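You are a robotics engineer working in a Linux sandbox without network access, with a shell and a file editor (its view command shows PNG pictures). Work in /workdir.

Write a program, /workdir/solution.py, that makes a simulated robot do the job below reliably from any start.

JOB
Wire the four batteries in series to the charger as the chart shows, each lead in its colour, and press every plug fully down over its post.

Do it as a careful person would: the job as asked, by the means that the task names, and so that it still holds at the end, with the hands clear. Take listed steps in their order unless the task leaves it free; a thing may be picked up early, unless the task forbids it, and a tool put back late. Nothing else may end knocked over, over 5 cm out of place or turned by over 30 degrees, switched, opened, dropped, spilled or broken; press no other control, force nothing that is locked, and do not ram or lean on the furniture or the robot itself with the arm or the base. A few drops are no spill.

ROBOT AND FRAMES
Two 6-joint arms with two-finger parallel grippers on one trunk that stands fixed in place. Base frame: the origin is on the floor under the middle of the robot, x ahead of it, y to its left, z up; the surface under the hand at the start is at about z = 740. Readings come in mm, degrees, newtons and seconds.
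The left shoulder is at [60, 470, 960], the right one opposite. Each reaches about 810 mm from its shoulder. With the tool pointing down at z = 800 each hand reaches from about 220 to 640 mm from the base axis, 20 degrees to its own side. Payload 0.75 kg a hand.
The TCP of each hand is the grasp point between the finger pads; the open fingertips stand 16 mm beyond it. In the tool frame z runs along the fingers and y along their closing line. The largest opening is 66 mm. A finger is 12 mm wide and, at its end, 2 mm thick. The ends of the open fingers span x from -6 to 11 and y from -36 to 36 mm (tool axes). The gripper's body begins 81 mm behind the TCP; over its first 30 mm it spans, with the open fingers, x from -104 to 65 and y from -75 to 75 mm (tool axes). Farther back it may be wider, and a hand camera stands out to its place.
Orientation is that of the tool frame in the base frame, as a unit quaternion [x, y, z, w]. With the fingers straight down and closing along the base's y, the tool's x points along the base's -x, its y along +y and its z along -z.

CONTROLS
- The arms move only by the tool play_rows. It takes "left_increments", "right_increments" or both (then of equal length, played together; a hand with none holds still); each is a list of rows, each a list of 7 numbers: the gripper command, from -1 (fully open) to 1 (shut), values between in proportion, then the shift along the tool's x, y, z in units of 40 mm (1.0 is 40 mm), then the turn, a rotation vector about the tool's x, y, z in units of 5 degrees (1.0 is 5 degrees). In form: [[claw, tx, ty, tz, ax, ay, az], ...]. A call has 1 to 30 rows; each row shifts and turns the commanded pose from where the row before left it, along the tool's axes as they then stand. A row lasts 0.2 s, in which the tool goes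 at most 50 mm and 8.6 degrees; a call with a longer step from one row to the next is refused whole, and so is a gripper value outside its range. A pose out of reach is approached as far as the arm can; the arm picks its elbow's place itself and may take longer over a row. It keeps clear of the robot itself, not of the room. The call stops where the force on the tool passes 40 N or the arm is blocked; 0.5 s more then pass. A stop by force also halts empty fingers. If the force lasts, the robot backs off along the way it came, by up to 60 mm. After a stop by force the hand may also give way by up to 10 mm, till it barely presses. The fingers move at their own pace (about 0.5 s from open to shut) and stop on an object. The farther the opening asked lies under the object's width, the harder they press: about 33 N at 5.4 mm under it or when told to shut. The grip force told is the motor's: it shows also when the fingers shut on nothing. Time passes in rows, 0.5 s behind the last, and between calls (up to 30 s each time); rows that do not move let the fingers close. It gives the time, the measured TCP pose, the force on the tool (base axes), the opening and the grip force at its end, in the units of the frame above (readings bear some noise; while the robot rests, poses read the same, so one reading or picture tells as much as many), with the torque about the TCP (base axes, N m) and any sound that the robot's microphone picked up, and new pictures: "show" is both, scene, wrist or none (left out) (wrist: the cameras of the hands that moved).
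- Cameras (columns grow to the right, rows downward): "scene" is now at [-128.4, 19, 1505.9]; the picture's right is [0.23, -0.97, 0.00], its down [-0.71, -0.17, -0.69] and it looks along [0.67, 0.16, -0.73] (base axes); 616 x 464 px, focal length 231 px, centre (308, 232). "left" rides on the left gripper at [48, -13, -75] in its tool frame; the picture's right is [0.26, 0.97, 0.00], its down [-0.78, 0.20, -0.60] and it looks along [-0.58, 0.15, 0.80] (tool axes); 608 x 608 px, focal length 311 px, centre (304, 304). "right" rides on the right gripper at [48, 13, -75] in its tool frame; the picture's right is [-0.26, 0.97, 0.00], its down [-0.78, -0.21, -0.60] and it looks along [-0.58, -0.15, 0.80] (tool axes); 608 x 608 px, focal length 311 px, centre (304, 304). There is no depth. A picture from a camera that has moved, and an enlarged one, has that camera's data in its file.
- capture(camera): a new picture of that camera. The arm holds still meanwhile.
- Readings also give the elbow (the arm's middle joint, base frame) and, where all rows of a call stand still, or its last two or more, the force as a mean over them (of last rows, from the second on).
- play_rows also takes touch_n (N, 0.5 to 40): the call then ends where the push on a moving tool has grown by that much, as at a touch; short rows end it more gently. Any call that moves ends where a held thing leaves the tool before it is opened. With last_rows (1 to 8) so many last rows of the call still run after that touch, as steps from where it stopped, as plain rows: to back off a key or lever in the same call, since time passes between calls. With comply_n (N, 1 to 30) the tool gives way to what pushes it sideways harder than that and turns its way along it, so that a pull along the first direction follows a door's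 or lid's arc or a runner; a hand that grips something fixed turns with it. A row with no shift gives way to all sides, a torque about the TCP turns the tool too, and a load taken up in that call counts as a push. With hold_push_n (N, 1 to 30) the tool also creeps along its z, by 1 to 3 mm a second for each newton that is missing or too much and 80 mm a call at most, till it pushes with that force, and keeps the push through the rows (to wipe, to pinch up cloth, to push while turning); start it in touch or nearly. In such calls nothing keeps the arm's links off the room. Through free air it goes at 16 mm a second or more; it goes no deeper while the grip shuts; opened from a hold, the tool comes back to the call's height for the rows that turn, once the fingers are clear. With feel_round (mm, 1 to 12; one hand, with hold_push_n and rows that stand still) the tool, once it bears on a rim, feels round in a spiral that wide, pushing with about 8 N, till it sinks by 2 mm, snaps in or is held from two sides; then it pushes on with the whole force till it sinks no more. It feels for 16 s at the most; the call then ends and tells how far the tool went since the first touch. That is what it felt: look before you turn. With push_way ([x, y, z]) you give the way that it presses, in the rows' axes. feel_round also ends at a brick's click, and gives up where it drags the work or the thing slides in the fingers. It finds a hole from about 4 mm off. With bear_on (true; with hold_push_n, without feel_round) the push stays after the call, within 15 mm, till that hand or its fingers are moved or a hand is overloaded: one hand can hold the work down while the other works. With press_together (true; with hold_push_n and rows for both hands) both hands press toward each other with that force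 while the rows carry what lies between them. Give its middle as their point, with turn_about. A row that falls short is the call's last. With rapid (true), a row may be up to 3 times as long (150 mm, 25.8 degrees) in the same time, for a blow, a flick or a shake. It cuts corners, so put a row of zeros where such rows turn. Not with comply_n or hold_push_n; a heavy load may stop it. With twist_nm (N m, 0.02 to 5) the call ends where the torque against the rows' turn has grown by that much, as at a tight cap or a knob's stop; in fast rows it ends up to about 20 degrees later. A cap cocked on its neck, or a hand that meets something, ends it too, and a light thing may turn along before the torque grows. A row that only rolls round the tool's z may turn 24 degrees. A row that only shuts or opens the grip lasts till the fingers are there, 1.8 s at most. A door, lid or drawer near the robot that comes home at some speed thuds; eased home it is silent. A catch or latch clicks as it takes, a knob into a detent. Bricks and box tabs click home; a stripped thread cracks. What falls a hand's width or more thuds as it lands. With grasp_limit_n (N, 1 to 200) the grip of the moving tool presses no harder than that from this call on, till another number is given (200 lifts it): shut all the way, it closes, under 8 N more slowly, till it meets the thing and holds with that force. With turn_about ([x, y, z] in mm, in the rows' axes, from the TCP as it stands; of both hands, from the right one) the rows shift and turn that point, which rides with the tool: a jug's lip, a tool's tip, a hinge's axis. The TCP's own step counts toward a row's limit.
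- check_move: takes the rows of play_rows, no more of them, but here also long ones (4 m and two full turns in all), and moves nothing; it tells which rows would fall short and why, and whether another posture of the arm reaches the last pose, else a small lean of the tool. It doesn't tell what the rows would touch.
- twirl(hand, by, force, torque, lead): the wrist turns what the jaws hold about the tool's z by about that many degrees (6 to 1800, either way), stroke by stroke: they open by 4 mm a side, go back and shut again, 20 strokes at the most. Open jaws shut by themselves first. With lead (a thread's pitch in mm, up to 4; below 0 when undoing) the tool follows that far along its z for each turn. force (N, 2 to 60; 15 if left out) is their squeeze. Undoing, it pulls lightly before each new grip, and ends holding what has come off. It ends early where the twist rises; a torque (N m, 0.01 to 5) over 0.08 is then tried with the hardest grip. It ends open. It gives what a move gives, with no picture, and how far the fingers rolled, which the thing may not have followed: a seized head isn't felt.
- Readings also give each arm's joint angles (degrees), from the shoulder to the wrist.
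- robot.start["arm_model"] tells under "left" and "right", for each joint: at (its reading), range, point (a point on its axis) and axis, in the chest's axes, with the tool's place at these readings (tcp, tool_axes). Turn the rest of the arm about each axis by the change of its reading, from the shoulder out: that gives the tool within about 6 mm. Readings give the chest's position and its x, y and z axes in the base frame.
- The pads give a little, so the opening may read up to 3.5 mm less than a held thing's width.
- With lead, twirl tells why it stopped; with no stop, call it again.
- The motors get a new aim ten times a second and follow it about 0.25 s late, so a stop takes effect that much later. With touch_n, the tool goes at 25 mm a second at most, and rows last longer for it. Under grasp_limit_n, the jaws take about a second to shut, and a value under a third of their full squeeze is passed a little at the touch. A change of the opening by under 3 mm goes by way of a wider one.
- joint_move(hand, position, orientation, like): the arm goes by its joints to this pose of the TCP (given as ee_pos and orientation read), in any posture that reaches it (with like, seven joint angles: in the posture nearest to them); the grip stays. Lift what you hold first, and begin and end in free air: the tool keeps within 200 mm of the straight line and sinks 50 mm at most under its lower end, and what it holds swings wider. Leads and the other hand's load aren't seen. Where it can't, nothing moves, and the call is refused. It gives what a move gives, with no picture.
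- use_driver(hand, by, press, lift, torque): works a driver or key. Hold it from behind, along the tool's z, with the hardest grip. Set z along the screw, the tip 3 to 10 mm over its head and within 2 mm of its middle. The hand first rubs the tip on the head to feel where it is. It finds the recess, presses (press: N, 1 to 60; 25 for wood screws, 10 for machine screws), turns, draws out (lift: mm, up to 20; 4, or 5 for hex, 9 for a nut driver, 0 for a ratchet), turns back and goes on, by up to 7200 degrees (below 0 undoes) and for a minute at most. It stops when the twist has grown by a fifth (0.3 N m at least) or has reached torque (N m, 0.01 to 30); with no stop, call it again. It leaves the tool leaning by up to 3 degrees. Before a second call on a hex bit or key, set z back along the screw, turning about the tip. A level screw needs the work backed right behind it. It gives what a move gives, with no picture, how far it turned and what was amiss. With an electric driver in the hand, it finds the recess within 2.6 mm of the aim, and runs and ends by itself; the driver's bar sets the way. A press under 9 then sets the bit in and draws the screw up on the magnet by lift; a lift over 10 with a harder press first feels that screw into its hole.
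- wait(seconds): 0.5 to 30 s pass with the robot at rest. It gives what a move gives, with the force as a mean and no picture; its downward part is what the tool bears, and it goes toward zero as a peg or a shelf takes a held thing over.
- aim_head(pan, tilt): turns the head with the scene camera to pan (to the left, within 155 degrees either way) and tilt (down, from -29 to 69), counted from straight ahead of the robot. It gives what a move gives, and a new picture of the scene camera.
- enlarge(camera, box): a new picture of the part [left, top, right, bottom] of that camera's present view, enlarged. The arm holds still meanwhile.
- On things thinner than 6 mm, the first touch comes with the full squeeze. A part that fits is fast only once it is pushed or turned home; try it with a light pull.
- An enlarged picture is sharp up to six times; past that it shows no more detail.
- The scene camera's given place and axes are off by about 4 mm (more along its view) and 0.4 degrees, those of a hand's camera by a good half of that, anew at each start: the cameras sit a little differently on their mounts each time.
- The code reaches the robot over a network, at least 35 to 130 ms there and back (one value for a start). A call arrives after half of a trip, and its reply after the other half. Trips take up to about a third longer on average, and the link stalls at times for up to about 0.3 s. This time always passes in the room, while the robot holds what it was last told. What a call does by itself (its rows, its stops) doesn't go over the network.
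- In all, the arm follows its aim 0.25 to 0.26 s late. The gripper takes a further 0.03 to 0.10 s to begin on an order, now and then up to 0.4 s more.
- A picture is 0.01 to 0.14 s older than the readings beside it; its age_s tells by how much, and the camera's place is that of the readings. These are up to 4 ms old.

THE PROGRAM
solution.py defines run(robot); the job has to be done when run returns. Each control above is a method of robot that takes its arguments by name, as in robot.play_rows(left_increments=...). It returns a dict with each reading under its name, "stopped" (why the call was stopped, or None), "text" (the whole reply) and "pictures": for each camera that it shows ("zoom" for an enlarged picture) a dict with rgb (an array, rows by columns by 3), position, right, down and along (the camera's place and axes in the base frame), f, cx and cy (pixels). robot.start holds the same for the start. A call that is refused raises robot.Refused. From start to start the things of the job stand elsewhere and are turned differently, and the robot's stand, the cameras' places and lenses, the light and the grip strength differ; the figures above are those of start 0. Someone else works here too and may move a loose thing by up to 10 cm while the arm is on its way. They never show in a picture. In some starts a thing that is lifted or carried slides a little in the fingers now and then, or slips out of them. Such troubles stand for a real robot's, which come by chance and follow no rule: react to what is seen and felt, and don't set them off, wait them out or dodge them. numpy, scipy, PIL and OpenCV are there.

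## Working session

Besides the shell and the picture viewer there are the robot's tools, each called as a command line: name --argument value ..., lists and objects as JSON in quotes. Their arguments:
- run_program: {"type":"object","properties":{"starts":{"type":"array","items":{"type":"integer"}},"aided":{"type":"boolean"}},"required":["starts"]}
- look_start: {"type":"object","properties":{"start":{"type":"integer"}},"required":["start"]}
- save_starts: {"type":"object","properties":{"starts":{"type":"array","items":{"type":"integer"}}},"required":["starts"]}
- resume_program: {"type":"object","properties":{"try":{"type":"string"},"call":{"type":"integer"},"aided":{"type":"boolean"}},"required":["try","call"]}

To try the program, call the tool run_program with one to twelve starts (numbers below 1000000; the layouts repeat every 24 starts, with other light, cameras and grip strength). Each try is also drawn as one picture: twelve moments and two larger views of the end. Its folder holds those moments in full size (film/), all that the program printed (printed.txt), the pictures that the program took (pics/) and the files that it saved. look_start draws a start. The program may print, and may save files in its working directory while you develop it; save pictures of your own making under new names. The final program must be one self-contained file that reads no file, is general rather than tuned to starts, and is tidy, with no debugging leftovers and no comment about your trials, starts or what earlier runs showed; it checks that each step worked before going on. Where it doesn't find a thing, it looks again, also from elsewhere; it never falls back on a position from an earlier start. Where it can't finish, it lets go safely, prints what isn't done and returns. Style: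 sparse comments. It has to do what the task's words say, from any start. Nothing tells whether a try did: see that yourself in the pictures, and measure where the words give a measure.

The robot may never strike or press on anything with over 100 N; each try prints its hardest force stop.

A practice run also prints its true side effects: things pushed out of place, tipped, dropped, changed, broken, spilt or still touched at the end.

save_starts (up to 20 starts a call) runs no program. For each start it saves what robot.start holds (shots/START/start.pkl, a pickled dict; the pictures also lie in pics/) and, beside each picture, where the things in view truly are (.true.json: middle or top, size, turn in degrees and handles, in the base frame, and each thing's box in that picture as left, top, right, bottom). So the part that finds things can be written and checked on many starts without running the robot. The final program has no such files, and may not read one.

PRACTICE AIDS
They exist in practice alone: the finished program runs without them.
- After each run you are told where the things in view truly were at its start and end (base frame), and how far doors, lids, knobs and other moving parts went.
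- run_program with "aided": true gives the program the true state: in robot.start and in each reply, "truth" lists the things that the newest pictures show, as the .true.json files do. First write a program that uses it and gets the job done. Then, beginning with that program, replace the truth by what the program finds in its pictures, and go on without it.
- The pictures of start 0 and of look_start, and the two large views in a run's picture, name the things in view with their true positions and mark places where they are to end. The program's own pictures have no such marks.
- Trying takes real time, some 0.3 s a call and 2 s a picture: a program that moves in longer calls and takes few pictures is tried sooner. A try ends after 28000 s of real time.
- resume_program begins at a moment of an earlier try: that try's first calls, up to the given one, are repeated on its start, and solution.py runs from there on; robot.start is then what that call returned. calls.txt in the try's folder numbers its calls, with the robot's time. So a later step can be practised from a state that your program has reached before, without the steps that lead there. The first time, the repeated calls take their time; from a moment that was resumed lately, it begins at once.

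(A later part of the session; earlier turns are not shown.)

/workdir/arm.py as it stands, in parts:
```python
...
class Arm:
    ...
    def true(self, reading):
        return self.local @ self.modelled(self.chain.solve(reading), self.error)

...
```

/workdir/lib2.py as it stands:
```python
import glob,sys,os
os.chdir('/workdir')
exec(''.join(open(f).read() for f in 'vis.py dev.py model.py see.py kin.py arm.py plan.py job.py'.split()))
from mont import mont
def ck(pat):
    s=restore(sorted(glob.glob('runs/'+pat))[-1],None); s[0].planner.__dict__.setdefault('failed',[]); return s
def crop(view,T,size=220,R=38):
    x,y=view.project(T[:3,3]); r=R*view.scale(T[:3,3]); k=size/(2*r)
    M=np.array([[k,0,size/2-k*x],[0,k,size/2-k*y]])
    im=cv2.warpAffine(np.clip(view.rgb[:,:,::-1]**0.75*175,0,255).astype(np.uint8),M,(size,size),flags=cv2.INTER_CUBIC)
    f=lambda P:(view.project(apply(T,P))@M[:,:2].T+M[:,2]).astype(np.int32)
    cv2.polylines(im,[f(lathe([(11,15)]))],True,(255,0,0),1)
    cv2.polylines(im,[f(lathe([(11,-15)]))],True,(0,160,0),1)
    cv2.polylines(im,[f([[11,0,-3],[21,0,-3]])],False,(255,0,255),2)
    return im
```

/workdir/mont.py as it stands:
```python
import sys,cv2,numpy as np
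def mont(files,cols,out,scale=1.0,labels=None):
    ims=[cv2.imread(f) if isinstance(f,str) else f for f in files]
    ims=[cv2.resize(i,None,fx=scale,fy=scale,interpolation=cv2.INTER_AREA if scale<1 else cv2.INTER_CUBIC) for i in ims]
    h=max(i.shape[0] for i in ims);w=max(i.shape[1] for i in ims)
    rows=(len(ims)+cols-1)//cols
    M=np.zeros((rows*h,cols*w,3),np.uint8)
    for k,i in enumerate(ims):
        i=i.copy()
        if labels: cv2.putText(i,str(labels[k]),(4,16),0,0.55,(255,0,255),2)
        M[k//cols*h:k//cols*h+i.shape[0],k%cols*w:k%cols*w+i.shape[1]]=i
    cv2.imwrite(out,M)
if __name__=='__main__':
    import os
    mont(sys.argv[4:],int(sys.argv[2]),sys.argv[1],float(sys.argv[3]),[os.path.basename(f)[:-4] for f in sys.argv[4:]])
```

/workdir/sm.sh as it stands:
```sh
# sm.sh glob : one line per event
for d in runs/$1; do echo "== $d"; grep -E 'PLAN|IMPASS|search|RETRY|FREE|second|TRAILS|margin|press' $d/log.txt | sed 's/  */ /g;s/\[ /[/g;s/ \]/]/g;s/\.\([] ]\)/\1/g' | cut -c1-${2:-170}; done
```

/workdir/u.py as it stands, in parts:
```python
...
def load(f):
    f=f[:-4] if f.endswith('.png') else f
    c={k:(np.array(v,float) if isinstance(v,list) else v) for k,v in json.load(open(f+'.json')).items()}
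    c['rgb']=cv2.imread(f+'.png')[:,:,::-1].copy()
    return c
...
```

run_program --starts '[100,101,102,103,105,107,108,109,111,113,117,118]'

```text
start 100: the simulator could not run this start; take another

start 101: the program ran to its end; ended at 2266 s after 921 calls; force stops 1, the hardest at 40 N; side effects: none; picture: runs/038_start101/film.png
truly, at the start (base frame, mm): red lead middle [447.0, 306.0, 746.0]; red plug middle [472.0, 408.0, 755.0], turned -107.0 degrees; red plug middle [411.0, 206.0, 755.0], turned 73.0 degrees; yellow lead middle [358.0, 156.0, 746.0]; yellow plug middle [339.0, 259.0, 755.0], turned -77.0 degrees; yellow plug middle [386.0, 54.0, 755.0], turned 103.0 degrees; yellow lead middle [409.0, 33.0, 746.0]; yellow plug middle [382.0, 136.0, 755.0], turned -77.0 degrees; yellow plug middle [428.0, -70.0, 755.0], turned 103.0 degrees; yellow lead middle [359.0, -176.0, 746.0]; yellow plug middle [384.0, -73.0, 755.0], turned -102.0 degrees; yellow plug middle [342.0, -280.0, 755.0], turned 79.0 degrees; black lead middle [331.0, -266.0, 745.0]; black plug middle [322.0, -161.0, 755.0], turned -89.0 degrees; black plug middle [331.0, -371.0, 755.0], turned 94.0 degrees
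truly, at the end (base frame, mm): red lead middle [447.0, 305.0, 746.0]; red plug middle [472.0, 408.0, 755.0], turned -107.0 degrees; red plug middle [412.0, 206.0, 755.0], turned 72.0 degrees; yellow lead middle [522.0, -34.0, 840.0]; yellow plug middle [594.0, -61.0, 850.0], turned -125.0 degrees; yellow plug middle [509.0, 36.0, 850.0], turned -162.0 degrees; yellow lead middle [540.0, -119.0, 841.0]; yellow plug middle [512.0, -62.0, 850.0], turned -109.0 degrees; yellow plug middle [593.0, -154.0, 850.0], turned -162.0 degrees; yellow lead middle [473.0, 72.0, 792.0]; yellow plug middle [511.0, 129.0, 850.0], turned -114.0 degrees; yellow plug middle [395.0, 82.0, 752.0], turned -22.0 degrees; black lead middle [488.0, -195.0, 851.0]; black plug middle [552.0, -241.0, 850.0], turned 130.0 degrees; black plug middle [511.0, -156.0, 851.0], turned -122.0 degrees
Starting the step anew: the black plug does not go fully down on 4 -
Starting the step anew: the fingers missed the black plug
Starting the step anew: the black plug does not go fully down on 4 -
Starting the step anew: the black plug is no longer where it was
Starting the step anew: the black plug does not go fully down on 4 -
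Starting the step anew: the right arm stopped: stopped in row 30 (right hand): the force on the tool passed its limit at 40 N (the readings are from after the stop); the commanded pose is now the measured one
Not done: no plug is known to be fully down on 2 +, charger +, 1 +

start 102: the program did not end by itself; ended at 282 s after 134 calls; force stops 0; side effects: none; picture: runs/038_start102/film.png
truly, at the start (base frame, mm): red lead middle [369.0, 193.0, 746.0]; red plug middle [347.0, 296.0, 755.0], turned -81.0 degrees; red plug middle [381.0, 88.0, 755.0], turned 99.0 degrees; yellow lead middle [369.0, 134.0, 746.0]; yellow plug middle [396.0, 236.0, 755.0], turned -103.0 degrees; yellow plug middle [352.0, 30.0, 755.0], turned 78.0 degrees; yellow lead middle [422.0, 17.0, 746.0]; yellow plug middle [433.0, 122.0, 755.0], turned -98.0 degrees; yellow plug middle [403.0, -87.0, 755.0], turned 82.0 degrees; yellow lead middle [331.0, -193.0, 746.0]; yellow plug middle [343.0, -88.0, 755.0], turned -94.0 degrees; yellow plug middle [329.0, -298.0, 755.0], turned 86.0 degrees; black lead middle [444.0, -307.0, 746.0]; black plug middle [420.0, -204.0, 755.0], turned -79.0 degrees; black plug middle [459.0, -411.0, 755.0], turned 101.0 degrees
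truly, at the end (base frame, mm): red lead middle [369.0, 193.0, 746.0]; red plug middle [347.0, 296.0, 755.0], turned -81.0 degrees; red plug middle [381.0, 88.0, 755.0], turned 99.0 degrees; yellow lead middle [369.0, 134.0, 746.0]; yellow plug middle [396.0, 236.0, 755.0], turned -103.0 degrees; yellow plug middle [352.0, 30.0, 755.0], turned 78.0 degrees; yellow lead middle [422.0, 17.0, 746.0]; yellow plug middle [433.0, 122.0, 755.0], turned -98.0 degrees; yellow plug middle [403.0, -87.0, 755.0], turned 82.0 degrees; yellow lead middle [515.0, -133.0, 851.0]; yellow plug middle [593.0, -153.0, 850.0], turned -176.0 degrees; yellow plug middle [512.0, -62.0, 850.0], turned -101.0 degrees; black lead middle [545.0, -183.0, 844.0]; black plug middle [516.0, -156.0, 850.0], turned -48.0 degrees; black plug middle [552.0, -242.0, 850.0], turned 139.0 degrees

start 103: the simulator could not run this start; take another

start 105: the program ran to its end; ended at 877 s after 349 calls; force stops 0; side effects: none; picture: runs/038_start105/film.png
truly, at the start (base frame, mm): red lead middle [436.0, 247.0, 746.0]; red plug middle [482.0, 342.0, 755.0], turned -119.0 degrees; red plug middle [380.0, 157.0, 755.0], turned 61.0 degrees; yellow lead middle [369.0, 144.0, 746.0]; yellow plug middle [370.0, 250.0, 755.0], turned -91.0 degrees; yellow plug middle [383.0, 40.0, 755.0], turned 96.0 degrees; yellow lead middle [423.0, 3.0, 746.0]; yellow plug middle [438.0, 108.0, 755.0], turned -100.0 degrees; yellow plug middle [400.0, -100.0, 755.0], turned 80.0 degrees; yellow lead middle [311.0, -168.0, 746.0]; yellow plug middle [322.0, -63.0, 755.0], turned -93.0 degrees; yellow plug middle [309.0, -274.0, 755.0], turned 87.0 degrees; black lead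 middle [366.0, -293.0, 746.0]; black plug middle [390.0, -190.0, 755.0], turned -106.0 degrees; black plug middle [333.0, -393.0, 755.0], turned 74.0 degrees
truly, at the end (base frame, mm): red lead middle [518.0, 176.0, 839.0]; red plug middle [593.0, 134.0, 850.0], turned 169.0 degrees; red plug middle [550.0, 225.0, 850.0], turned 179.0 degrees; yellow lead middle [510.0, 69.0, 844.0]; yellow plug middle [593.0, 36.0, 850.0], turned -154.0 degrees; yellow plug middle [508.0, 132.0, 850.0], turned -172.0 degrees; yellow lead middle [515.0, -42.0, 853.0]; yellow plug middle [512.0, 33.0, 850.0], turned -106.0 degrees; yellow plug middle [593.0, -57.0, 850.0], turned 179.0 degrees; yellow lead middle [525.0, -148.0, 856.0]; yellow plug middle [513.0, -62.0, 850.0], turned -90.0 degrees; yellow plug middle [593.0, -155.0, 850.0], turned -144.0 degrees; black lead middle [519.0, -204.0, 819.0]; black plug middle [552.0, -242.0, 850.0], turned 141.0 degrees; black plug middle [513.0, -157.0, 850.0], turned -94.0 degrees
All plugs are down on their posts.

start 107: the simulator could not run this start; take another

start 108: the program ran to its end; ended at 961 s after 380 calls; force stops 0; side effects: none; picture: runs/038_start108/film.png
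truly, at the start (base frame, mm): red lead middle [395.0, 267.0, 746.0]; red plug middle [355.0, 365.0, 755.0], turned -70.0 degrees; red plug middle [426.0, 166.0, 755.0], turned 110.0 degrees; yellow lead middle [327.0, 115.0, 746.0]; yellow plug middle [312.0, 219.0, 755.0], turned -80.0 degrees; yellow plug middle [350.0, 12.0, 755.0], turned 100.0 degrees; yellow lead middle [433.0, -6.0, 746.0]; yellow plug middle [446.0, 99.0, 755.0], turned -99.0 degrees; yellow plug middle [413.0, -110.0, 755.0], turned 81.0 degrees; yellow lead middle [346.0, -151.0, 746.0]; yellow plug middle [361.0, -47.0, 755.0], turned -96.0 degrees; yellow plug middle [340.0, -257.0, 755.0], turned 84.0 degrees; black lead middle [390.0, -270.0, 746.0]; black plug middle [423.0, -170.0, 755.0], turned -111.0 degrees; black plug middle [348.0, -367.0, 755.0], turned 69.0 degrees
truly, at the end (base frame, mm): red lead middle [518.0, 173.0, 842.0]; red plug middle [551.0, 225.0, 850.0], turned 179.0 degrees; red plug middle [593.0, 133.0, 850.0], turned 176.0 degrees; yellow lead middle [505.0, 73.0, 844.0]; yellow plug middle [509.0, 132.0, 850.0], turned -172.0 degrees; yellow plug middle [593.0, 38.0, 850.0], turned 180.0 degrees; yellow lead middle [536.0, -33.0, 847.0]; yellow plug middle [512.0, 33.0, 850.0], turned -106.0 degrees; yellow plug middle [593.0, -59.0, 850.0], turned -157.0 degrees; yellow lead middle [517.0, -125.0, 840.0]; yellow plug middle [593.0, -152.0, 850.0], turned 175.0 degrees; yellow plug middle [513.0, -62.0, 850.0], turned -92.0 degrees; black lead middle [525.0, -203.0, 819.0]; black plug middle [551.0, -242.0, 850.0], turned 141.0 degrees; black plug middle [514.0, -157.0, 850.0], turned -81.0 degrees
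All plugs are down on their posts.

start 109: the simulator could not run this start; take another

start 111: the simulator could not run this start; take another

start 113: the simulator could not run this start; take another

start 117: the simulator could not run this start; take another

start 118: the program ran to its end; ended at 889 s after 347 calls; force stops 0; side effects: none; picture: runs/038_start118/film.png
truly, at the start (base frame, mm): red lead middle [485.0, 298.0, 746.0]; red plug middle [516.0, 399.0, 755.0], turned -110.0 degrees; red plug middle [444.0, 201.0, 755.0], turned 70.0 degrees; yellow lead middle [378.0, 176.0, 746.0]; yellow plug middle [373.0, 281.0, 755.0], turned -85.0 degrees; yellow plug middle [391.0, 71.0, 755.0], turned 95.0 degrees; yellow lead middle [436.0, 36.0, 746.0]; yellow plug middle [440.0, 142.0, 755.0], turned -94.0 degrees; yellow plug middle [424.0, -69.0, 755.0], turned 86.0 degrees; yellow lead middle [324.0, -188.0, 746.0]; yellow plug middle [347.0, -85.0, 755.0], turned -100.0 degrees; yellow plug middle [311.0, -293.0, 755.0], turned 80.0 degrees; black lead middle [414.0, -266.0, 746.0]; black plug middle [394.0, -163.0, 755.0], turned -82.0 degrees; black plug middle [425.0, -372.0, 755.0], turned 98.0 degrees
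truly, at the end (base frame, mm): red lead middle [523.0, 190.0, 840.0]; red plug middle [551.0, 225.0, 850.0], turned 178.0 degrees; red plug middle [594.0, 136.0, 850.0], turned 135.0 degrees; yellow lead middle [505.0, 76.0, 841.0]; yellow plug middle [508.0, 132.0, 850.0], turned -175.0 degrees; yellow plug middle [593.0, 38.0, 850.0], turned 169.0 degrees; yellow lead middle [546.0, -11.0, 844.0]; yellow plug middle [512.0, 33.0, 850.0], turned -101.0 degrees; yellow plug middle [593.0, -55.0, 850.0], turned 147.0 degrees; yellow lead middle [532.0, -147.0, 850.0]; yellow plug middle [594.0, -156.0, 850.0], turned -128.0 degrees; yellow plug middle [512.0, -62.0, 850.0], turned -101.0 degrees; black lead middle [538.0, -189.0, 845.0]; black plug middle [552.0, -242.0, 850.0], turned 135.0 degrees; black plug middle [514.0, -157.0, 850.0], turned -78.0 degrees
All plugs are down on their posts.
```

```bash
cd /workdir; free -m; df -h . | tail -1; ls -d runs/038*; for d in runs/038*; do echo $d $(ls $d | wc -l) $(du -sh $d | cut -f1) $(tail -1 $d/log.txt 2>/dev/null | cut -c1-100); done; tail -5 runs/038_start102/printed.txt; cat /sys/fs/cgroup/memory.max /sys/fs/cgroup/memory.peak /sys/fs/cgroup/memory.events 2>/dev/null
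```

```text
               total        used        free      shared  buff/cache   available
Mem:            3984         346        2791          13        1078        3638
Swap:              0           0           0
/dev/vda        252G   22G   61G  26% /
runs/038_start100
runs/038_start101
runs/038_start102
runs/038_start103
runs/038_start105
runs/038_start107
runs/038_start108
runs/038_start109
runs/038_start111
runs/038_start113
runs/038_start117
runs/038_start118
runs/038_start100 30 761M 313 proud 3 + -1.0 [-0.6 0. -0.6] [23.9 34. ] core 1.00
runs/038_start101 87 2.5G 917 press [ 0.4 2.6 -1.6] F [ 4.2 -3.9 17.2]
runs/038_start102 20 243M 134 survey r[345 302]0.79/2~0.9 r[381 85]0.78/1~0.9 y[350 27]0.79/1~1.0 y[432 127]0.79/3~0.9 y[39
runs/038_start103 16 166M 127 sink 5 [1. 0.2 0.4] [3.2 0. 8.9]
runs/038_start105 39 1021M 349 survey
runs/038_start107 18 272M 158 sink 5 [0.8 1.1 0. ] [11.6 -5.9 4.7]
runs/038_start108 40 1.1G 380 survey
runs/038_start109 32 850M 307 inspect 0.75 p[428.6 138.9 751. ] tilt 90 boot 100/0 off [ 1.3 -1.4 -0. ]
runs/038_start111 16 216M 144 proud 4 + -1.4 [-0.6 0.1 -1. ] [23.2 33. ] core 1.00
runs/038_start113 15 193M 136 press [-0.1 0.4 1.1] F [ 7.6 2.8 27.1]
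runs/038_start117 31 727M 309 survey r[366 359]0.80/1~0.9 r[410 144]0.78/1~0.9
runs/038_start118 37 963M 347 survey
```

```bash
cd /workdir && sh sm.sh '038_start101' 190 | grep -v margin
```

```text
== runs/038_start101
 6 PLAN right black p[332.5 -369.1 755.5] tilt 2 boot 90/-2 -> 4 - boot -80 lay -125 cost 4.6 grip az 180 tilt 30 [38 37 114 -33 54 156]
 31 press [-2.3 -2.1 -3.5] F [-7.7 -1.1 13.6]
 39 press [-1.2 -2.4 -3.5] F [2.4 1.2 20.3]
 47 press [0 -4.3 -3.5] F [7.1 4.7 18.6]
 49 RETRY the black plug does not go fully down on 4 -
 55 FREE 4 - D 145 az -104 p[479.2 -286.1 751] tilt 90 boot 59/19 top rel 73 share 0.66 link 0.88
 55 PLAN right black p[515.4 -146.1 850] tilt 0 boot -81/0 -> 4 - boot -81 cost 0.4 grip az 20 tilt 25 [44 62 39 -25 86 110]
 63 press [-3.7 3.6 -3.9] F [-5.9 -5.7 14]
 71 press [-0.2 0.7 -3.5] F [-0.4 -2 20.7]
 79 press [-0.1 -1 -2.9] F [-7.2 -7.2 18.3]
 85 FREE 4 - D 145 az -104 p[479.7 -286.4 751] tilt 90 boot 59/20 top rel 74 share 0.68 link 0.86
 85 second 20.6 stand inf
 85 PLAN right black p[515.4 -146.1 850] tilt 0 boot -73/0 -> 4 - boot -60 lay -105 cost 15.4 grip az 180 tilt 30 [25 54 55 32 69 -92]
 111 press [0.5 -2.4 -3] F [7.7 4.5 20.1]
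 119 press [-0.3 0.9 -3] F [1.7 3.2 19.4]
 126 FREE 4 - D 176 az -101 p[481.8 -318.7 751] tilt 90 boot 52/28 top rel 63 share 0.71 link 0.88
 126 PLAN right black p[481.8 -318.7 751] tilt 90 boot 52/28 -> charger - boot 170 cost 5.8 grip az -120 tilt 50 [6 69 52 25 90 40]
 132 RETRY the fingers missed the black plug
 138 FREE 4 - D 171 az -106 p[469.4 -310.6 751] tilt 90 boot 56/16 top rel -109 share 0.61 link 0.84
 138 second inf stand inf
 138 PLAN right black p[515.4 -146.1 850] tilt 0 boot -62/0 -> 4 - boot 110 lay 155 cost 17.2 grip az 10 tilt 30 [46 60 44 -31 81 106]
 163 press [1.2 -4.7 -3.1] F [4.5 2.3 22.4]
 171 press [-1.7 -2 -3.2] F [-2.4 1.8 19.7]
 179 press [0.2 -3 -3.4] F [1.5 3.1 24.4]
 181 RETRY the black plug does not go fully down on 4 -
 188 FREE 4 - D 156 az 144 p[388.7 -54.7 751] tilt 90 boot -11/71 top rel -65 share 0.49 link 0.84
 188 PLAN right black p[515.4 -146.1 850] tilt 0 boot 106/0 -> 4 - boot 106 cost 0.2 grip az -170 tilt 25 [44 64 35 -24 89 112]
 196 press [0.6 -1.2 -2.2] F [-2.6 -5.3 21.8]
 204 search left
 206 search right p[387.8 -53.8 758.5] tilt 41 boot -15/16
 206 second inf stand 13.5
 206 PLAN left black p[387.8 -53.8 758.5] tilt 41 boot -15/16 -> [383.6 -35.5 756] boot -40 cost 13.5 grip az -70 tilt 35 [-67 71 39 26 59 8]
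 208 RETRY the black plug is no longer where it was
 214 FREE 4 - D 156 az 144 p[388.7 -54.6 751] tilt 90 boot -12/52 top rel -66 share 0.53 link 0.90
 214 second inf stand inf
 214 PLAN right black p[515.4 -146.1 850] tilt 0 boot 115/0 -> 4 - boot -100 lay -145 cost 6.3 grip az -170 tilt 30 [46 62 42 -30 84 108]
 245 press [-1.9 -4.4 -3.7] F [-2.8 -1.2 11.8]
 253 press [-1.4 -1.1 -3.8] F [4.3 2.8 18.9]
 261 press [-0.7 -1.5 -3.8] F [12.3 9.3 21.3]
 263 RETRY the black plug does not go fully down on 4 -
 269 FREE 4 - D 158 az -127 p[420.9 -272.3 758.4] tilt 29 boot 61/7 top rel -70 share 0.56 link 0.73
 269 PLAN right black p[515.4 -146.1 850] tilt 0 boot -101/0 -> 4 - boot -101 cost 0.5 grip az 160 tilt 30 [30 41 79 25 35 -45]
 277 press [-1.9 -0.3 -2.7] F [10 6.4 12.6]
 283 FREE 4 - D 157 az -127 p[421.4 -272.3 758] tilt 51 boot 58/-5 top rel -90 share 0.53 link 0.85
 283 second 14.8 stand 12.1
 283 PLAN right black p[421.4 -272.3 758] tilt 51 boot 58/-5 -> [485.5 -315.5 756] boot 80 cost 12.1 grip az 70 tilt 35 [37 35 109 -32 26 -68]
 285 second 12.1 stand 12.4
 285 PLAN right black p[421.4 -272.3 751] tilt 90 boot 33/7 -> [485.5 -315.5 758.1] boot 80 cost 12.4 grip az -100 tilt 50 [9 55 82 37 69 47]
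 288 second 11.2 stand 12.0
 302 FREE 4 - D 167 az -115 p[445 -297.9 755.3] tilt 1 boot 55/1 top rel -73 share 0.75 link 0.84
 302 PLAN right black p[445 -297.9 755.3] tilt 1 boot 55/1 -> charger - boot 130 cost 0.8 grip az 10 tilt 15 [19 39 104 22 27 -63]
 330 press [0.6 -3.2 -3] F [-0.9 -0.1 10]
 337 PLAN left yellow p[382.8 145.6 755.3] tilt 2 boot -73/0 -> 3 - boot -110 lay -155 cost 13.5 grip az 60 tilt 40 [-58 42 109 93 28 -134]
 361 press [-0.9 2.5 -0.3] F [-7.2 8.2 29.1]
 367 FREE 3 - D 162 az -144 p[385 -146.5 751] tilt 90 boot -2/12 top rel 52 share 0.67 link 0.97
 367 PLAN right yellow p[385 -146.5 751] tilt 90 boot -2/12 -> 4 + boot -160 cost 6.6 grip az -100 tilt 55 [30 43 106 73 29 58]
 395 press [-1 -3.1 -0.1] F [-3.1 -0.9 30.9]
 402 PLAN left yellow p[388.5 55.8 755.2] tilt 1 boot 100/0 -> 2 - boot -180 lay -135 cost 10.2 grip az 160 tilt 50 [-36 55 86 -82 43 127]
 427 press [-0.9 0 -0.2] F [-6.3 8.6 26.6]
 433 FREE 2 - D 161 az -143 p[387.4 -53.7 751] tilt 90 boot 79/-1 top rel -48 share 0.75 link 0.96
 433 PLAN left yellow p[387.4 -53.7 751] tilt 90 boot 79/-1 -> 3 + boot -150 cost 6.6 grip az 90 tilt 55 [-68 67 56 40 45 94]
 464 press [-2 2.2 -0] F [-2.9 3.8 20.2]
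 470 PLAN right yellow p[415.5 -214 751] tilt 90 boot -17/-12 -> [345 -50 752] boot 90 lay 90 cost 11.5 grip az -50 tilt 0 [51 45 105 -70 37 131]
 477 RETRY the right arm stopped: stopped in row 30 (right hand): the force on the tool passed its limit at 40 N (the readings are from after the stop); the commanded pose is now the measure
 488 IMPASSABLE right None 11.1
 488 IMPASSABLE right None 11.3
 488 IMPASSABLE right None 13.1
 488 IMPASSABLE right None 13.3
 488 PLAN right yellow p[420.4 -209.8 751] tilt 90 boot -22/32 -> [370 -100 752] boot 70 lay 90 cost 13.4 grip az -20 tilt 0 [57 51 102 -80 52 148]
 489 PLAN right yellow p[420.4 -209.8 751] tilt 90 boot -23/43 -> [370 150 759.4] boot -94 lay -90 cost 12.9 grip az -39 tilt 90 [36 48 83 1 49 -30]
 491 PLAN right yellow p[420.4 -209.8 751] tilt 90 boot -23/33 -> [370 -150 752] boot 70 lay 90 cost 13.4 grip az -10 tilt 0 [54 49 100 -70 46 138]
 508 PLAN right yellow p[370.8 -152.3 751] tilt 90 boot 99/49 -> 1 - boot -110 lay -155 cost 19.0 grip az 140 tilt 65 [55 40 107 -50 24 -88]
 529 TRAILS [-0.6 -3.1 -17.6] [5.2 11 -5.8]
 536 press [-0.1 -0.9 0.2] F [-1.3 -2.4 26.6]
 542 FREE 1 - D 135 az -151 p[396.6 74.2 751] tilt 90 boot -2/-8 top rel -120 share 0.55 link 0.97
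 542 second inf stand inf
 542 PLAN left yellow p[515.3 138.9 850] tilt 0 boot -105/0 -> 1 - boot -170 lay -125 cost 5.1 grip az 150 tilt 30 [-46 61 44 29 78 -100]
 572 press [-1 0.8 -0.5] F [0.5 -0.8 25.4]
 578 FREE 1 - D 144 az -132 p[419.9 31.7 751] tilt 90 boot 107/7 top rel 149 share 0.73 link 0.96
 578 second inf stand inf
 578 PLAN left yellow p[515.3 138.9 850] tilt 0 boot -174/0 -> 1 - boot -170 lay -125 cost 8.8 grip az 170 tilt 40 [-45 43 82 48 33 -79]
 603 press [-0.8 -0.5 -0.2] F [-3 2.3 25]
 609 FREE 1 - D 156 az -128 p[418.8 16.9 751] tilt 90 boot 101/11 top rel 140 share 0.73 link 0.96
 609 second inf stand inf
 609 PLAN left yellow p[515.3 138.9 850] tilt 0 boot -165/0 -> 1 - boot 130 lay 85 cost 9.8 grip az 180 tilt 30 [-45 49 65 30 54 -78]
 635 press [-1.4 2.8 -0.6] F [-4.1 4.6 28.2]
 641 FREE 1 - D 150 az 94 p[504.4 288.1 751] tilt 90 boot -121/-1 top rel 54 share 0.65 link 0.98
 641 second 12.2 stand 35.6
 641 PLAN left yellow p[504.4 288.1 751] tilt 90 boot -121/-1 -> 2 + boot 20 cost 12.2 grip az -80 tilt 55 [-15 43 109 -105 16 -69]
 643 second inf stand inf
 643 PLAN left yellow p[515.3 138.9 850] tilt 0 boot 129/0 -> 1 - boot -120 lay -165 cost 12.0 grip az 170 tilt 30 [-31 44 75 -27 36 45]
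 671 press [-1.9 -1.1 -0.6] F [5.2 -5 20.7]
 677 FREE 1 - D 143 az -154 p[387 75.5 751] tilt 90 boot -21/9 top rel -137 share 0.68 link 0.97
 677 second inf stand 18.6
 677 PLAN left yellow p[387 75.5 751] tilt 90 boot -21/9 -> [353.7 80.1 759.1] boot -0 cost 18.6 grip az -80 tilt -50 [-34 56 80 -58 49 115]
 692 FREE 1 - D 148 az -161 p[374.8 91.4 751] tilt 90 boot -24/24 top rel -133 share 0.70 link 0.97
 692 second inf stand inf
 692 PLAN left yellow p[515.3 138.9 850] tilt 0 boot -123/0 -> 1 - boot -180 lay -135 cost 12.7 grip az 170 tilt 30 [-46 62 42 28 80 -101]
 719 press [-1.4 1.1 -0.5] F [-5.4 4.1 27]
 725 FREE 1 - D 168 az -148 p[373.6 48.9 751] tilt 90 boot 63/-3 top rel 121 share 0.66 link 0.97
 725 second inf stand inf
 725 PLAN left yellow p[515.3 138.9 850] tilt 0 boot -180/0 -> 1 - boot -150 lay 165 cost 12.9 grip az 180 tilt 30 [-43 46 72 28 43 -64]
 755 press [-0.6 0.5 -0.6] F [-7.9 7.9 25.1]
 761 FREE 1 - D 133 az 174 p[383.7 153.9 751] tilt 90 boot -55/15 top rel -138 share 0.70 link 0.96
 761 second inf stand inf
 761 PLAN left yellow p[515.3 138.9 850] tilt 0 boot -150/0 -> 1 - boot -180 lay 135 cost 13.4 grip az 180 tilt 30 [-46 54 56 30 65 -90]
 787 press [-0.1 -0.1 -0.4] F [11.5 -9.4 16.8]
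 793 FREE 1 - D 149 az 143 p[396 228.8 751] tilt 90 boot -68/38 top rel -121 share 0.71 link 0.96
 793 second inf stand inf
 793 PLAN left yellow p[515.3 138.9 850] tilt 0 boot -178/0 -> 1 - boot 130 lay 85 cost 13.8 grip az 180 tilt 30 [-43 46 71 29 45 -66]
 820 press [-3 2 -0.6] F [-10.8 6 25.4]
 826 FREE 1 - D 150 az 92 p[511 288.5 751] tilt 90 boot -126/24 top rel -128 share 0.68 link 0.84
 826 second inf stand inf
 826 PLAN left yellow p[515.3 138.9 850] tilt 0 boot 133/0 -> 1 - boot -160 lay -115 cost 14.4 grip az 150 tilt 40 [-25 45 77 -52 41 84]
 853 press [-1.2 -0.8 -0.2] F [-2.4 1.2 24]
 859 FREE 1 - D 150 az -122 p[436.5 11.5 751] tilt 90 boot 108/-2 top rel 140 share 0.67 link 0.96
 859 second inf stand inf
 859 PLAN left yellow p[515.3 138.9 850] tilt 0 boot -160/0 -> 1 - boot 60 lay 105 cost 15.5 grip az 180 tilt 30 [-45 51 62 31 58 -83]
 884 press [0.4 2.3 -1.2] F [-7.2 3.6 22.7]
 891 FREE 1 - D 154 az 101 p[487 290.1 751] tilt 90 boot -25/45 top rel 144 share 0.53 link 0.96
 891 second inf stand inf
 891 PLAN left yellow p[515.3 138.9 850] tilt 0 boot 60/0 -> 1 - boot -120 lay -165 cost 16.7 grip az -10 tilt 20 [-43 61 40 18 81 -98]
 917 press [0.4 2.6 -1.6] F [4.2 -3.9 17.2]
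```

View /workdir/viz/a.png

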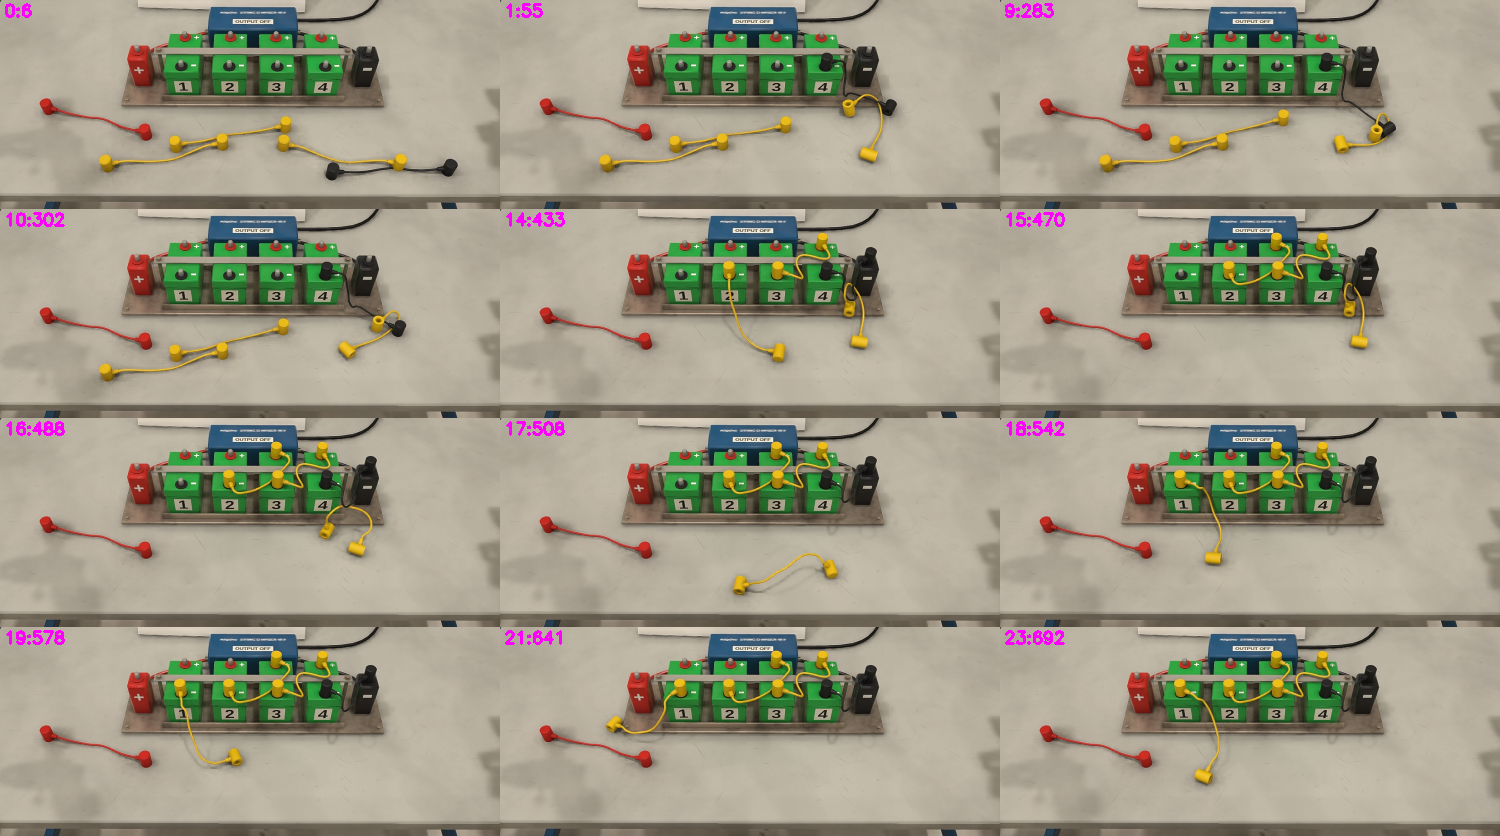

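```bash
cd /workdir && for d in runs/03[3-8]*; do echo -n "$(basename $d): "; grep FREE $d/log.txt | sed 's/.*tilt \([0-9]*\) .*top rel \([-0-9]*\).*/\2(\1)/;s/(90)//' | tr '\n' ' '; echo; done; for d in runs/038*; do echo "$d"; grep RETRY $d/log.txt | cut -c1-130; grep -E 'PLAN.*-> \[' $d/log.txt | cut -c1-130; done | grep -v -A0 '^$' | head -70
python3 - <<'E'
import cv2,glob,numpy as np
z=sorted(glob.glob('/workdir/runs/038_start101/pics/*_zoom.png'))
im=np.hstack([cv2.imread(f) for f in z[0:3]])
cv2.imwrite('/workdir/viz/c.png',cv2.resize(im[240:440,560:1420],None,fx=2,fy=2,interpolation=cv2.INTER_CUBIC))
E
```

```text
033_start52: -28 -28 -27 18 34 -51 -67 97(3) 
034_start53: -29 -28 20 33 -37 55 49 20 
035_start62: 55 76 68 76 76 69 80 77 27 -38 -21 -22 
035_start65: -24 -53 -32 -32 -52 -51 55 22 34 24 -69(2) 
036_start56: -40 48 34 -8 -26 
036_start58: 39 22 37 -44 -22 
036_start86: 55 28 32 -40 -23 
036_start89: 37 74 21 -50 -51 
037_start89: 
038_start100: 47 22 34 -59 -85 
038_start101: 73 74 63 -109 -65 -66 -70(29) -90(51) -73(1) 52 -48 -120 149 140 54 -137 -133 121 -138 -121 -128 140 144 
038_start102: -29 61 
038_start103: 43 80 54 
038_start105: 45 20 25 -5(4) -51 -45 
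038_start107: 34 40 
038_start108: 44 66(109) 52 28 -41 -27 
038_start109: 27 56 33 -45 -24 
038_start111: 53 19 
038_start113: 51 25 
038_start117: 48 22 32 -67 
038_start118: -35 22 31 -45 -29 
runs/038_start100
 261 RETRY the left arm stopped: stopped in row 14 (left hand): the held thing left the tool; the commanded pose is now the measur
 307 RETRY the yellow plug did not stay on 1 -
runs/038_start101
  49 RETRY the black plug does not go fully down on 4 -
 132 RETRY the fingers missed the black plug
 181 RETRY the black plug does not go fully down on 4 -
 208 RETRY the black plug is no longer where it was
 263 RETRY the black plug does not go fully down on 4 -
 477 RETRY the right arm stopped: stopped in row 30 (right hand): the force on the tool passed its limit at 40 N (the readings are
 206 PLAN left black p[387.8 -53.8 758.5] tilt 41 boot -15/16 -> [383.6 -35.5 756. ] boot -40  cost 13.5 grip az -70 tilt 35 [-67.
 283 PLAN right black p[ 421.4 -272.3  758. ] tilt 51 boot 58/-5 -> [ 485.5 -315.5  756. ] boot 80  cost 12.1 grip az 70 tilt 35 [
 285 PLAN right black p[ 421.4 -272.3  751. ] tilt 90 boot 33/7 -> [ 485.5 -315.5  758.1] boot 80  cost 12.4 grip az -100 tilt 50 
 470 PLAN right yellow p[ 415.5 -214.   751. ] tilt 90 boot -17/-12 -> [345. -50. 752.] boot 90 lay 90 cost 11.5 grip az -50 tilt 
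 488 PLAN right yellow p[ 420.4 -209.8  751. ] tilt 90 boot -22/32 -> [ 370. -100.  752.] boot 70 lay 90 cost 13.4 grip az -20 til
 489 PLAN right yellow p[ 420.4 -209.8  751. ] tilt 90 boot -23/43 -> [370.  150.  759.4] boot -94 lay -90 cost 12.9 grip az -39 t
 491 PLAN right yellow p[ 420.4 -209.8  751. ] tilt 90 boot -23/33 -> [ 370. -150.  752.] boot 70 lay 90 cost 13.4 grip az -10 til
 677 PLAN left yellow p[387.   75.5 751. ] tilt 90 boot -21/9 -> [353.7  80.1 759.1] boot -0  cost 18.6 grip az -80 tilt -50 [-34.
runs/038_start102
runs/038_start103
  61 RETRY the right arm stopped: stopped in row 10 (right hand): the held thing left the tool; the commanded pose is now the meas
   6 PLAN right yellow p[ 349.6 -205.2  755.3] tilt 2 boot 71/0 -> [ 420. -200.  756.] boot -70 lay -70 cost 7.8 grip az 40 tilt 3
runs/038_start105
runs/038_start107
runs/038_start108
runs/038_start109
runs/038_start111
runs/038_start113
runs/038_start117
   6 PLAN right yellow p[331.  -79.8 755.1] tilt 1 boot -75/0 -> [ 420. -200.  756.] boot -90 lay -90 cost 1.4 grip az 180 tilt 30
runs/038_start118
```

View /workdir/viz/c.png

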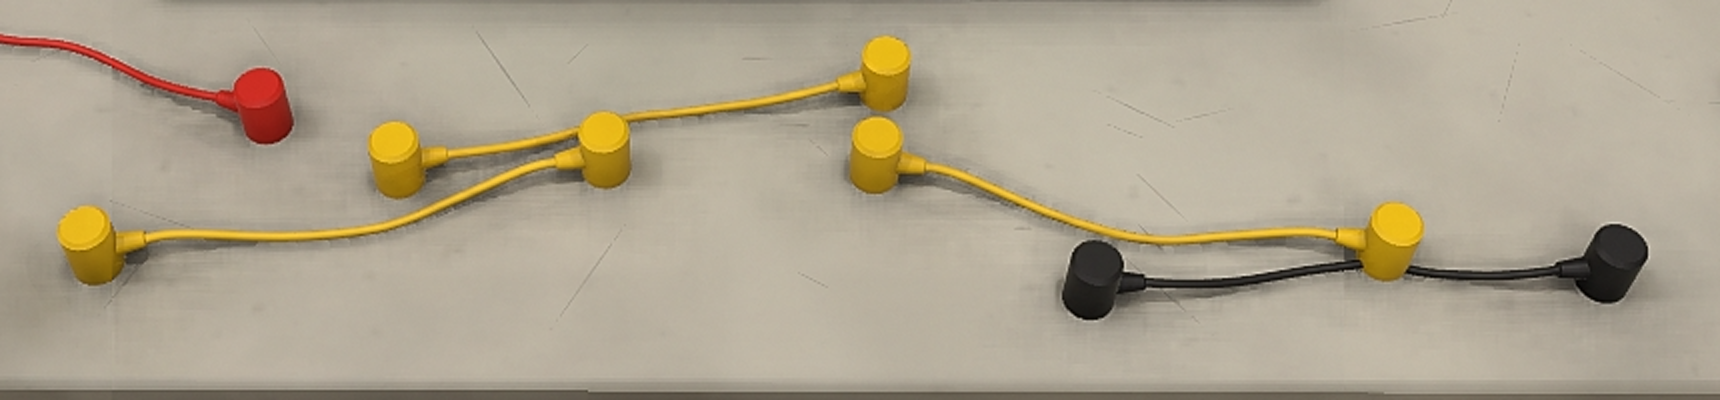

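```bash
cd /workdir && ls runs | tr '\n' ' '; ls shots/5 shots/5/pics; python3 -c "
import json; d=json.load(open('shots/5/pics/000_scene.true.json')); print([t for t in d['things'] if 'black' in t['name']])"; cat t17.py
```

```text
004_start0 005_start0 006_start1 007_start0 008_start0 009_start0 010_start0 011_start0 012_start10 012_start19 012_start20 012_start23 012_start3 013_start26 013_start29 013_start31 013_start38 013_start43 013_start47 014_start26 015_start26 016_start26 017_start26 017_start29 018_start26 019_start26 019_start29 019_start43 020_start26 020_start29 021_start26 021_start29 021_start38 022_start26 023_start26 024_start26 025_start26 026_start26 027_start26 028_start26 029_start26 030_start26 031_start26 032_start50 033_start52 034_start53 035_start62 035_start65 036_start56 036_start58 036_start86 036_start89 037_start89 038_start100 038_start101 038_start102 038_start103 038_start105 038_start107 038_start108 038_start109 038_start111 038_start113 038_start117 038_start118 shots/5:
pics
start.pkl

shots/5/pics:
000_left.json
000_left.png
000_left.true.json
000_right.json
000_right.png
000_right.true.json
000_scene.json
000_scene.png
000_scene.true.json
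[{'name': 'black lead', 'centre': [331.0, -266.0, 745.0], 'corners': [[323.0, -179.0, 752.0], [329.0, -354.0, 751.0], [329.0, -354.0, 751.0], [323.0, -179.0, 752.0]], 'top_z': 752.0, 'box': [333, 249, 380, 258]}, {'name': 'black plug', 'centre': [322.0, -161.0, 755.0], 'size': [31.0, 22.0, 30.0], 'yaw': -89.0, 'tilt': 0, 'foot_top_z': [740.0, 770.0], 'box': [324, 254, 333, 263]}, {'name': 'black plug', 'centre': [330.0, -371.0, 755.0], 'size': [31.0, 22.0, 30.0], 'yaw': 93.0, 'tilt': 2, 'foot_top_z': [740.0, 771.0], 'box': [379, 243, 389, 252]}]
exec(open('lib2.py').read())
def gd(g): return 'az%.0f/t%.0f'%(wrap(g//24*10),g%24*5-50)
for pat in sys.argv[1:]:
    job=ck(pat)[0]; pl=job.planner; pl.forgive()
    colour,posts,anchor=job.next_link(); other=posts[posts[0]==anchor.post]; p=anchor.mate
    if '032' not in pat: p.pose=fit_plug(*zip(*p.sights),p.colour,p.anchor)[0][0]
    print(pat,desc(p.pose),'top %.0f'%heading(p.pose[:3,2]),'Aboot %.0f'%yaw(anchor.pose))
    o=pl.outlook(anchor.post,other); print('  outlook',' '.join('%d:%.1f'%(a,c) for a,c in zip(AROUND,o) if c<30))
    for arm in job.arms:
        t=pl.take(arm,p); hands=p.pose@GRIPS
        for g in np.argsort(t)[:7]:
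            if t[g]<30: print('  ',arm.side,gd(g),'take %.1f grip %.1f margin %.0f'%(t[g],GRIP_COST[g],arm.margin(hands[g])),'tips %.1f body %.1f'%tuple(pl.room(apply(hands[g],P),[q for q in pl.plugs if q is not p]).min() for P in (TIPS,BODY)),arm.joints(hands[g]).round())
    print('  second %.1f stand %.1f'%(pl.second(p,other).cost,pl.stand(p,other).cost))
```

```bash
cd /workdir && cat > t31.py <<'E'
import glob,cv2,numpy as np,re
from mont import mont
best={}
for d in sorted(glob.glob('runs/*')):
    s=int(d.split('start')[1]); z=sorted(glob.glob(d+'/pics/*_zoom.png'))
    if len(z)>=3 and int(z[0].split('/')[-1][:3])<12 and not d.startswith('runs/037'): best[s%24]=(d,z[:3])
print({k:v[0][5:] for k,v in sorted(best.items())})
ims=[];lab=[]
for k,(d,z) in sorted(best.items()):
    im=np.hstack([cv2.imread(f) for f in z])
    if im.shape[:2]!=(464,1848): print(k,im.shape); continue
    ims.append(im[215:445,400:1480]); lab.append(k)
mont(ims[:12],2,'viz/a.png',0.9,lab[:12]); mont(ims[12:],2,'viz/b.png',0.9,lab[12:])
E
python3 t31.py
```

```text
{2: '032_start50', 4: '038_start100', 5: '038_start101', 6: '038_start102', 7: '038_start103', 8: '036_start56', 9: '038_start105', 10: '036_start58', 11: '038_start107', 12: '038_start108', 13: '038_start109', 14: '036_start86', 15: '038_start111', 17: '038_start113', 21: '038_start117', 22: '038_start118'}
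```

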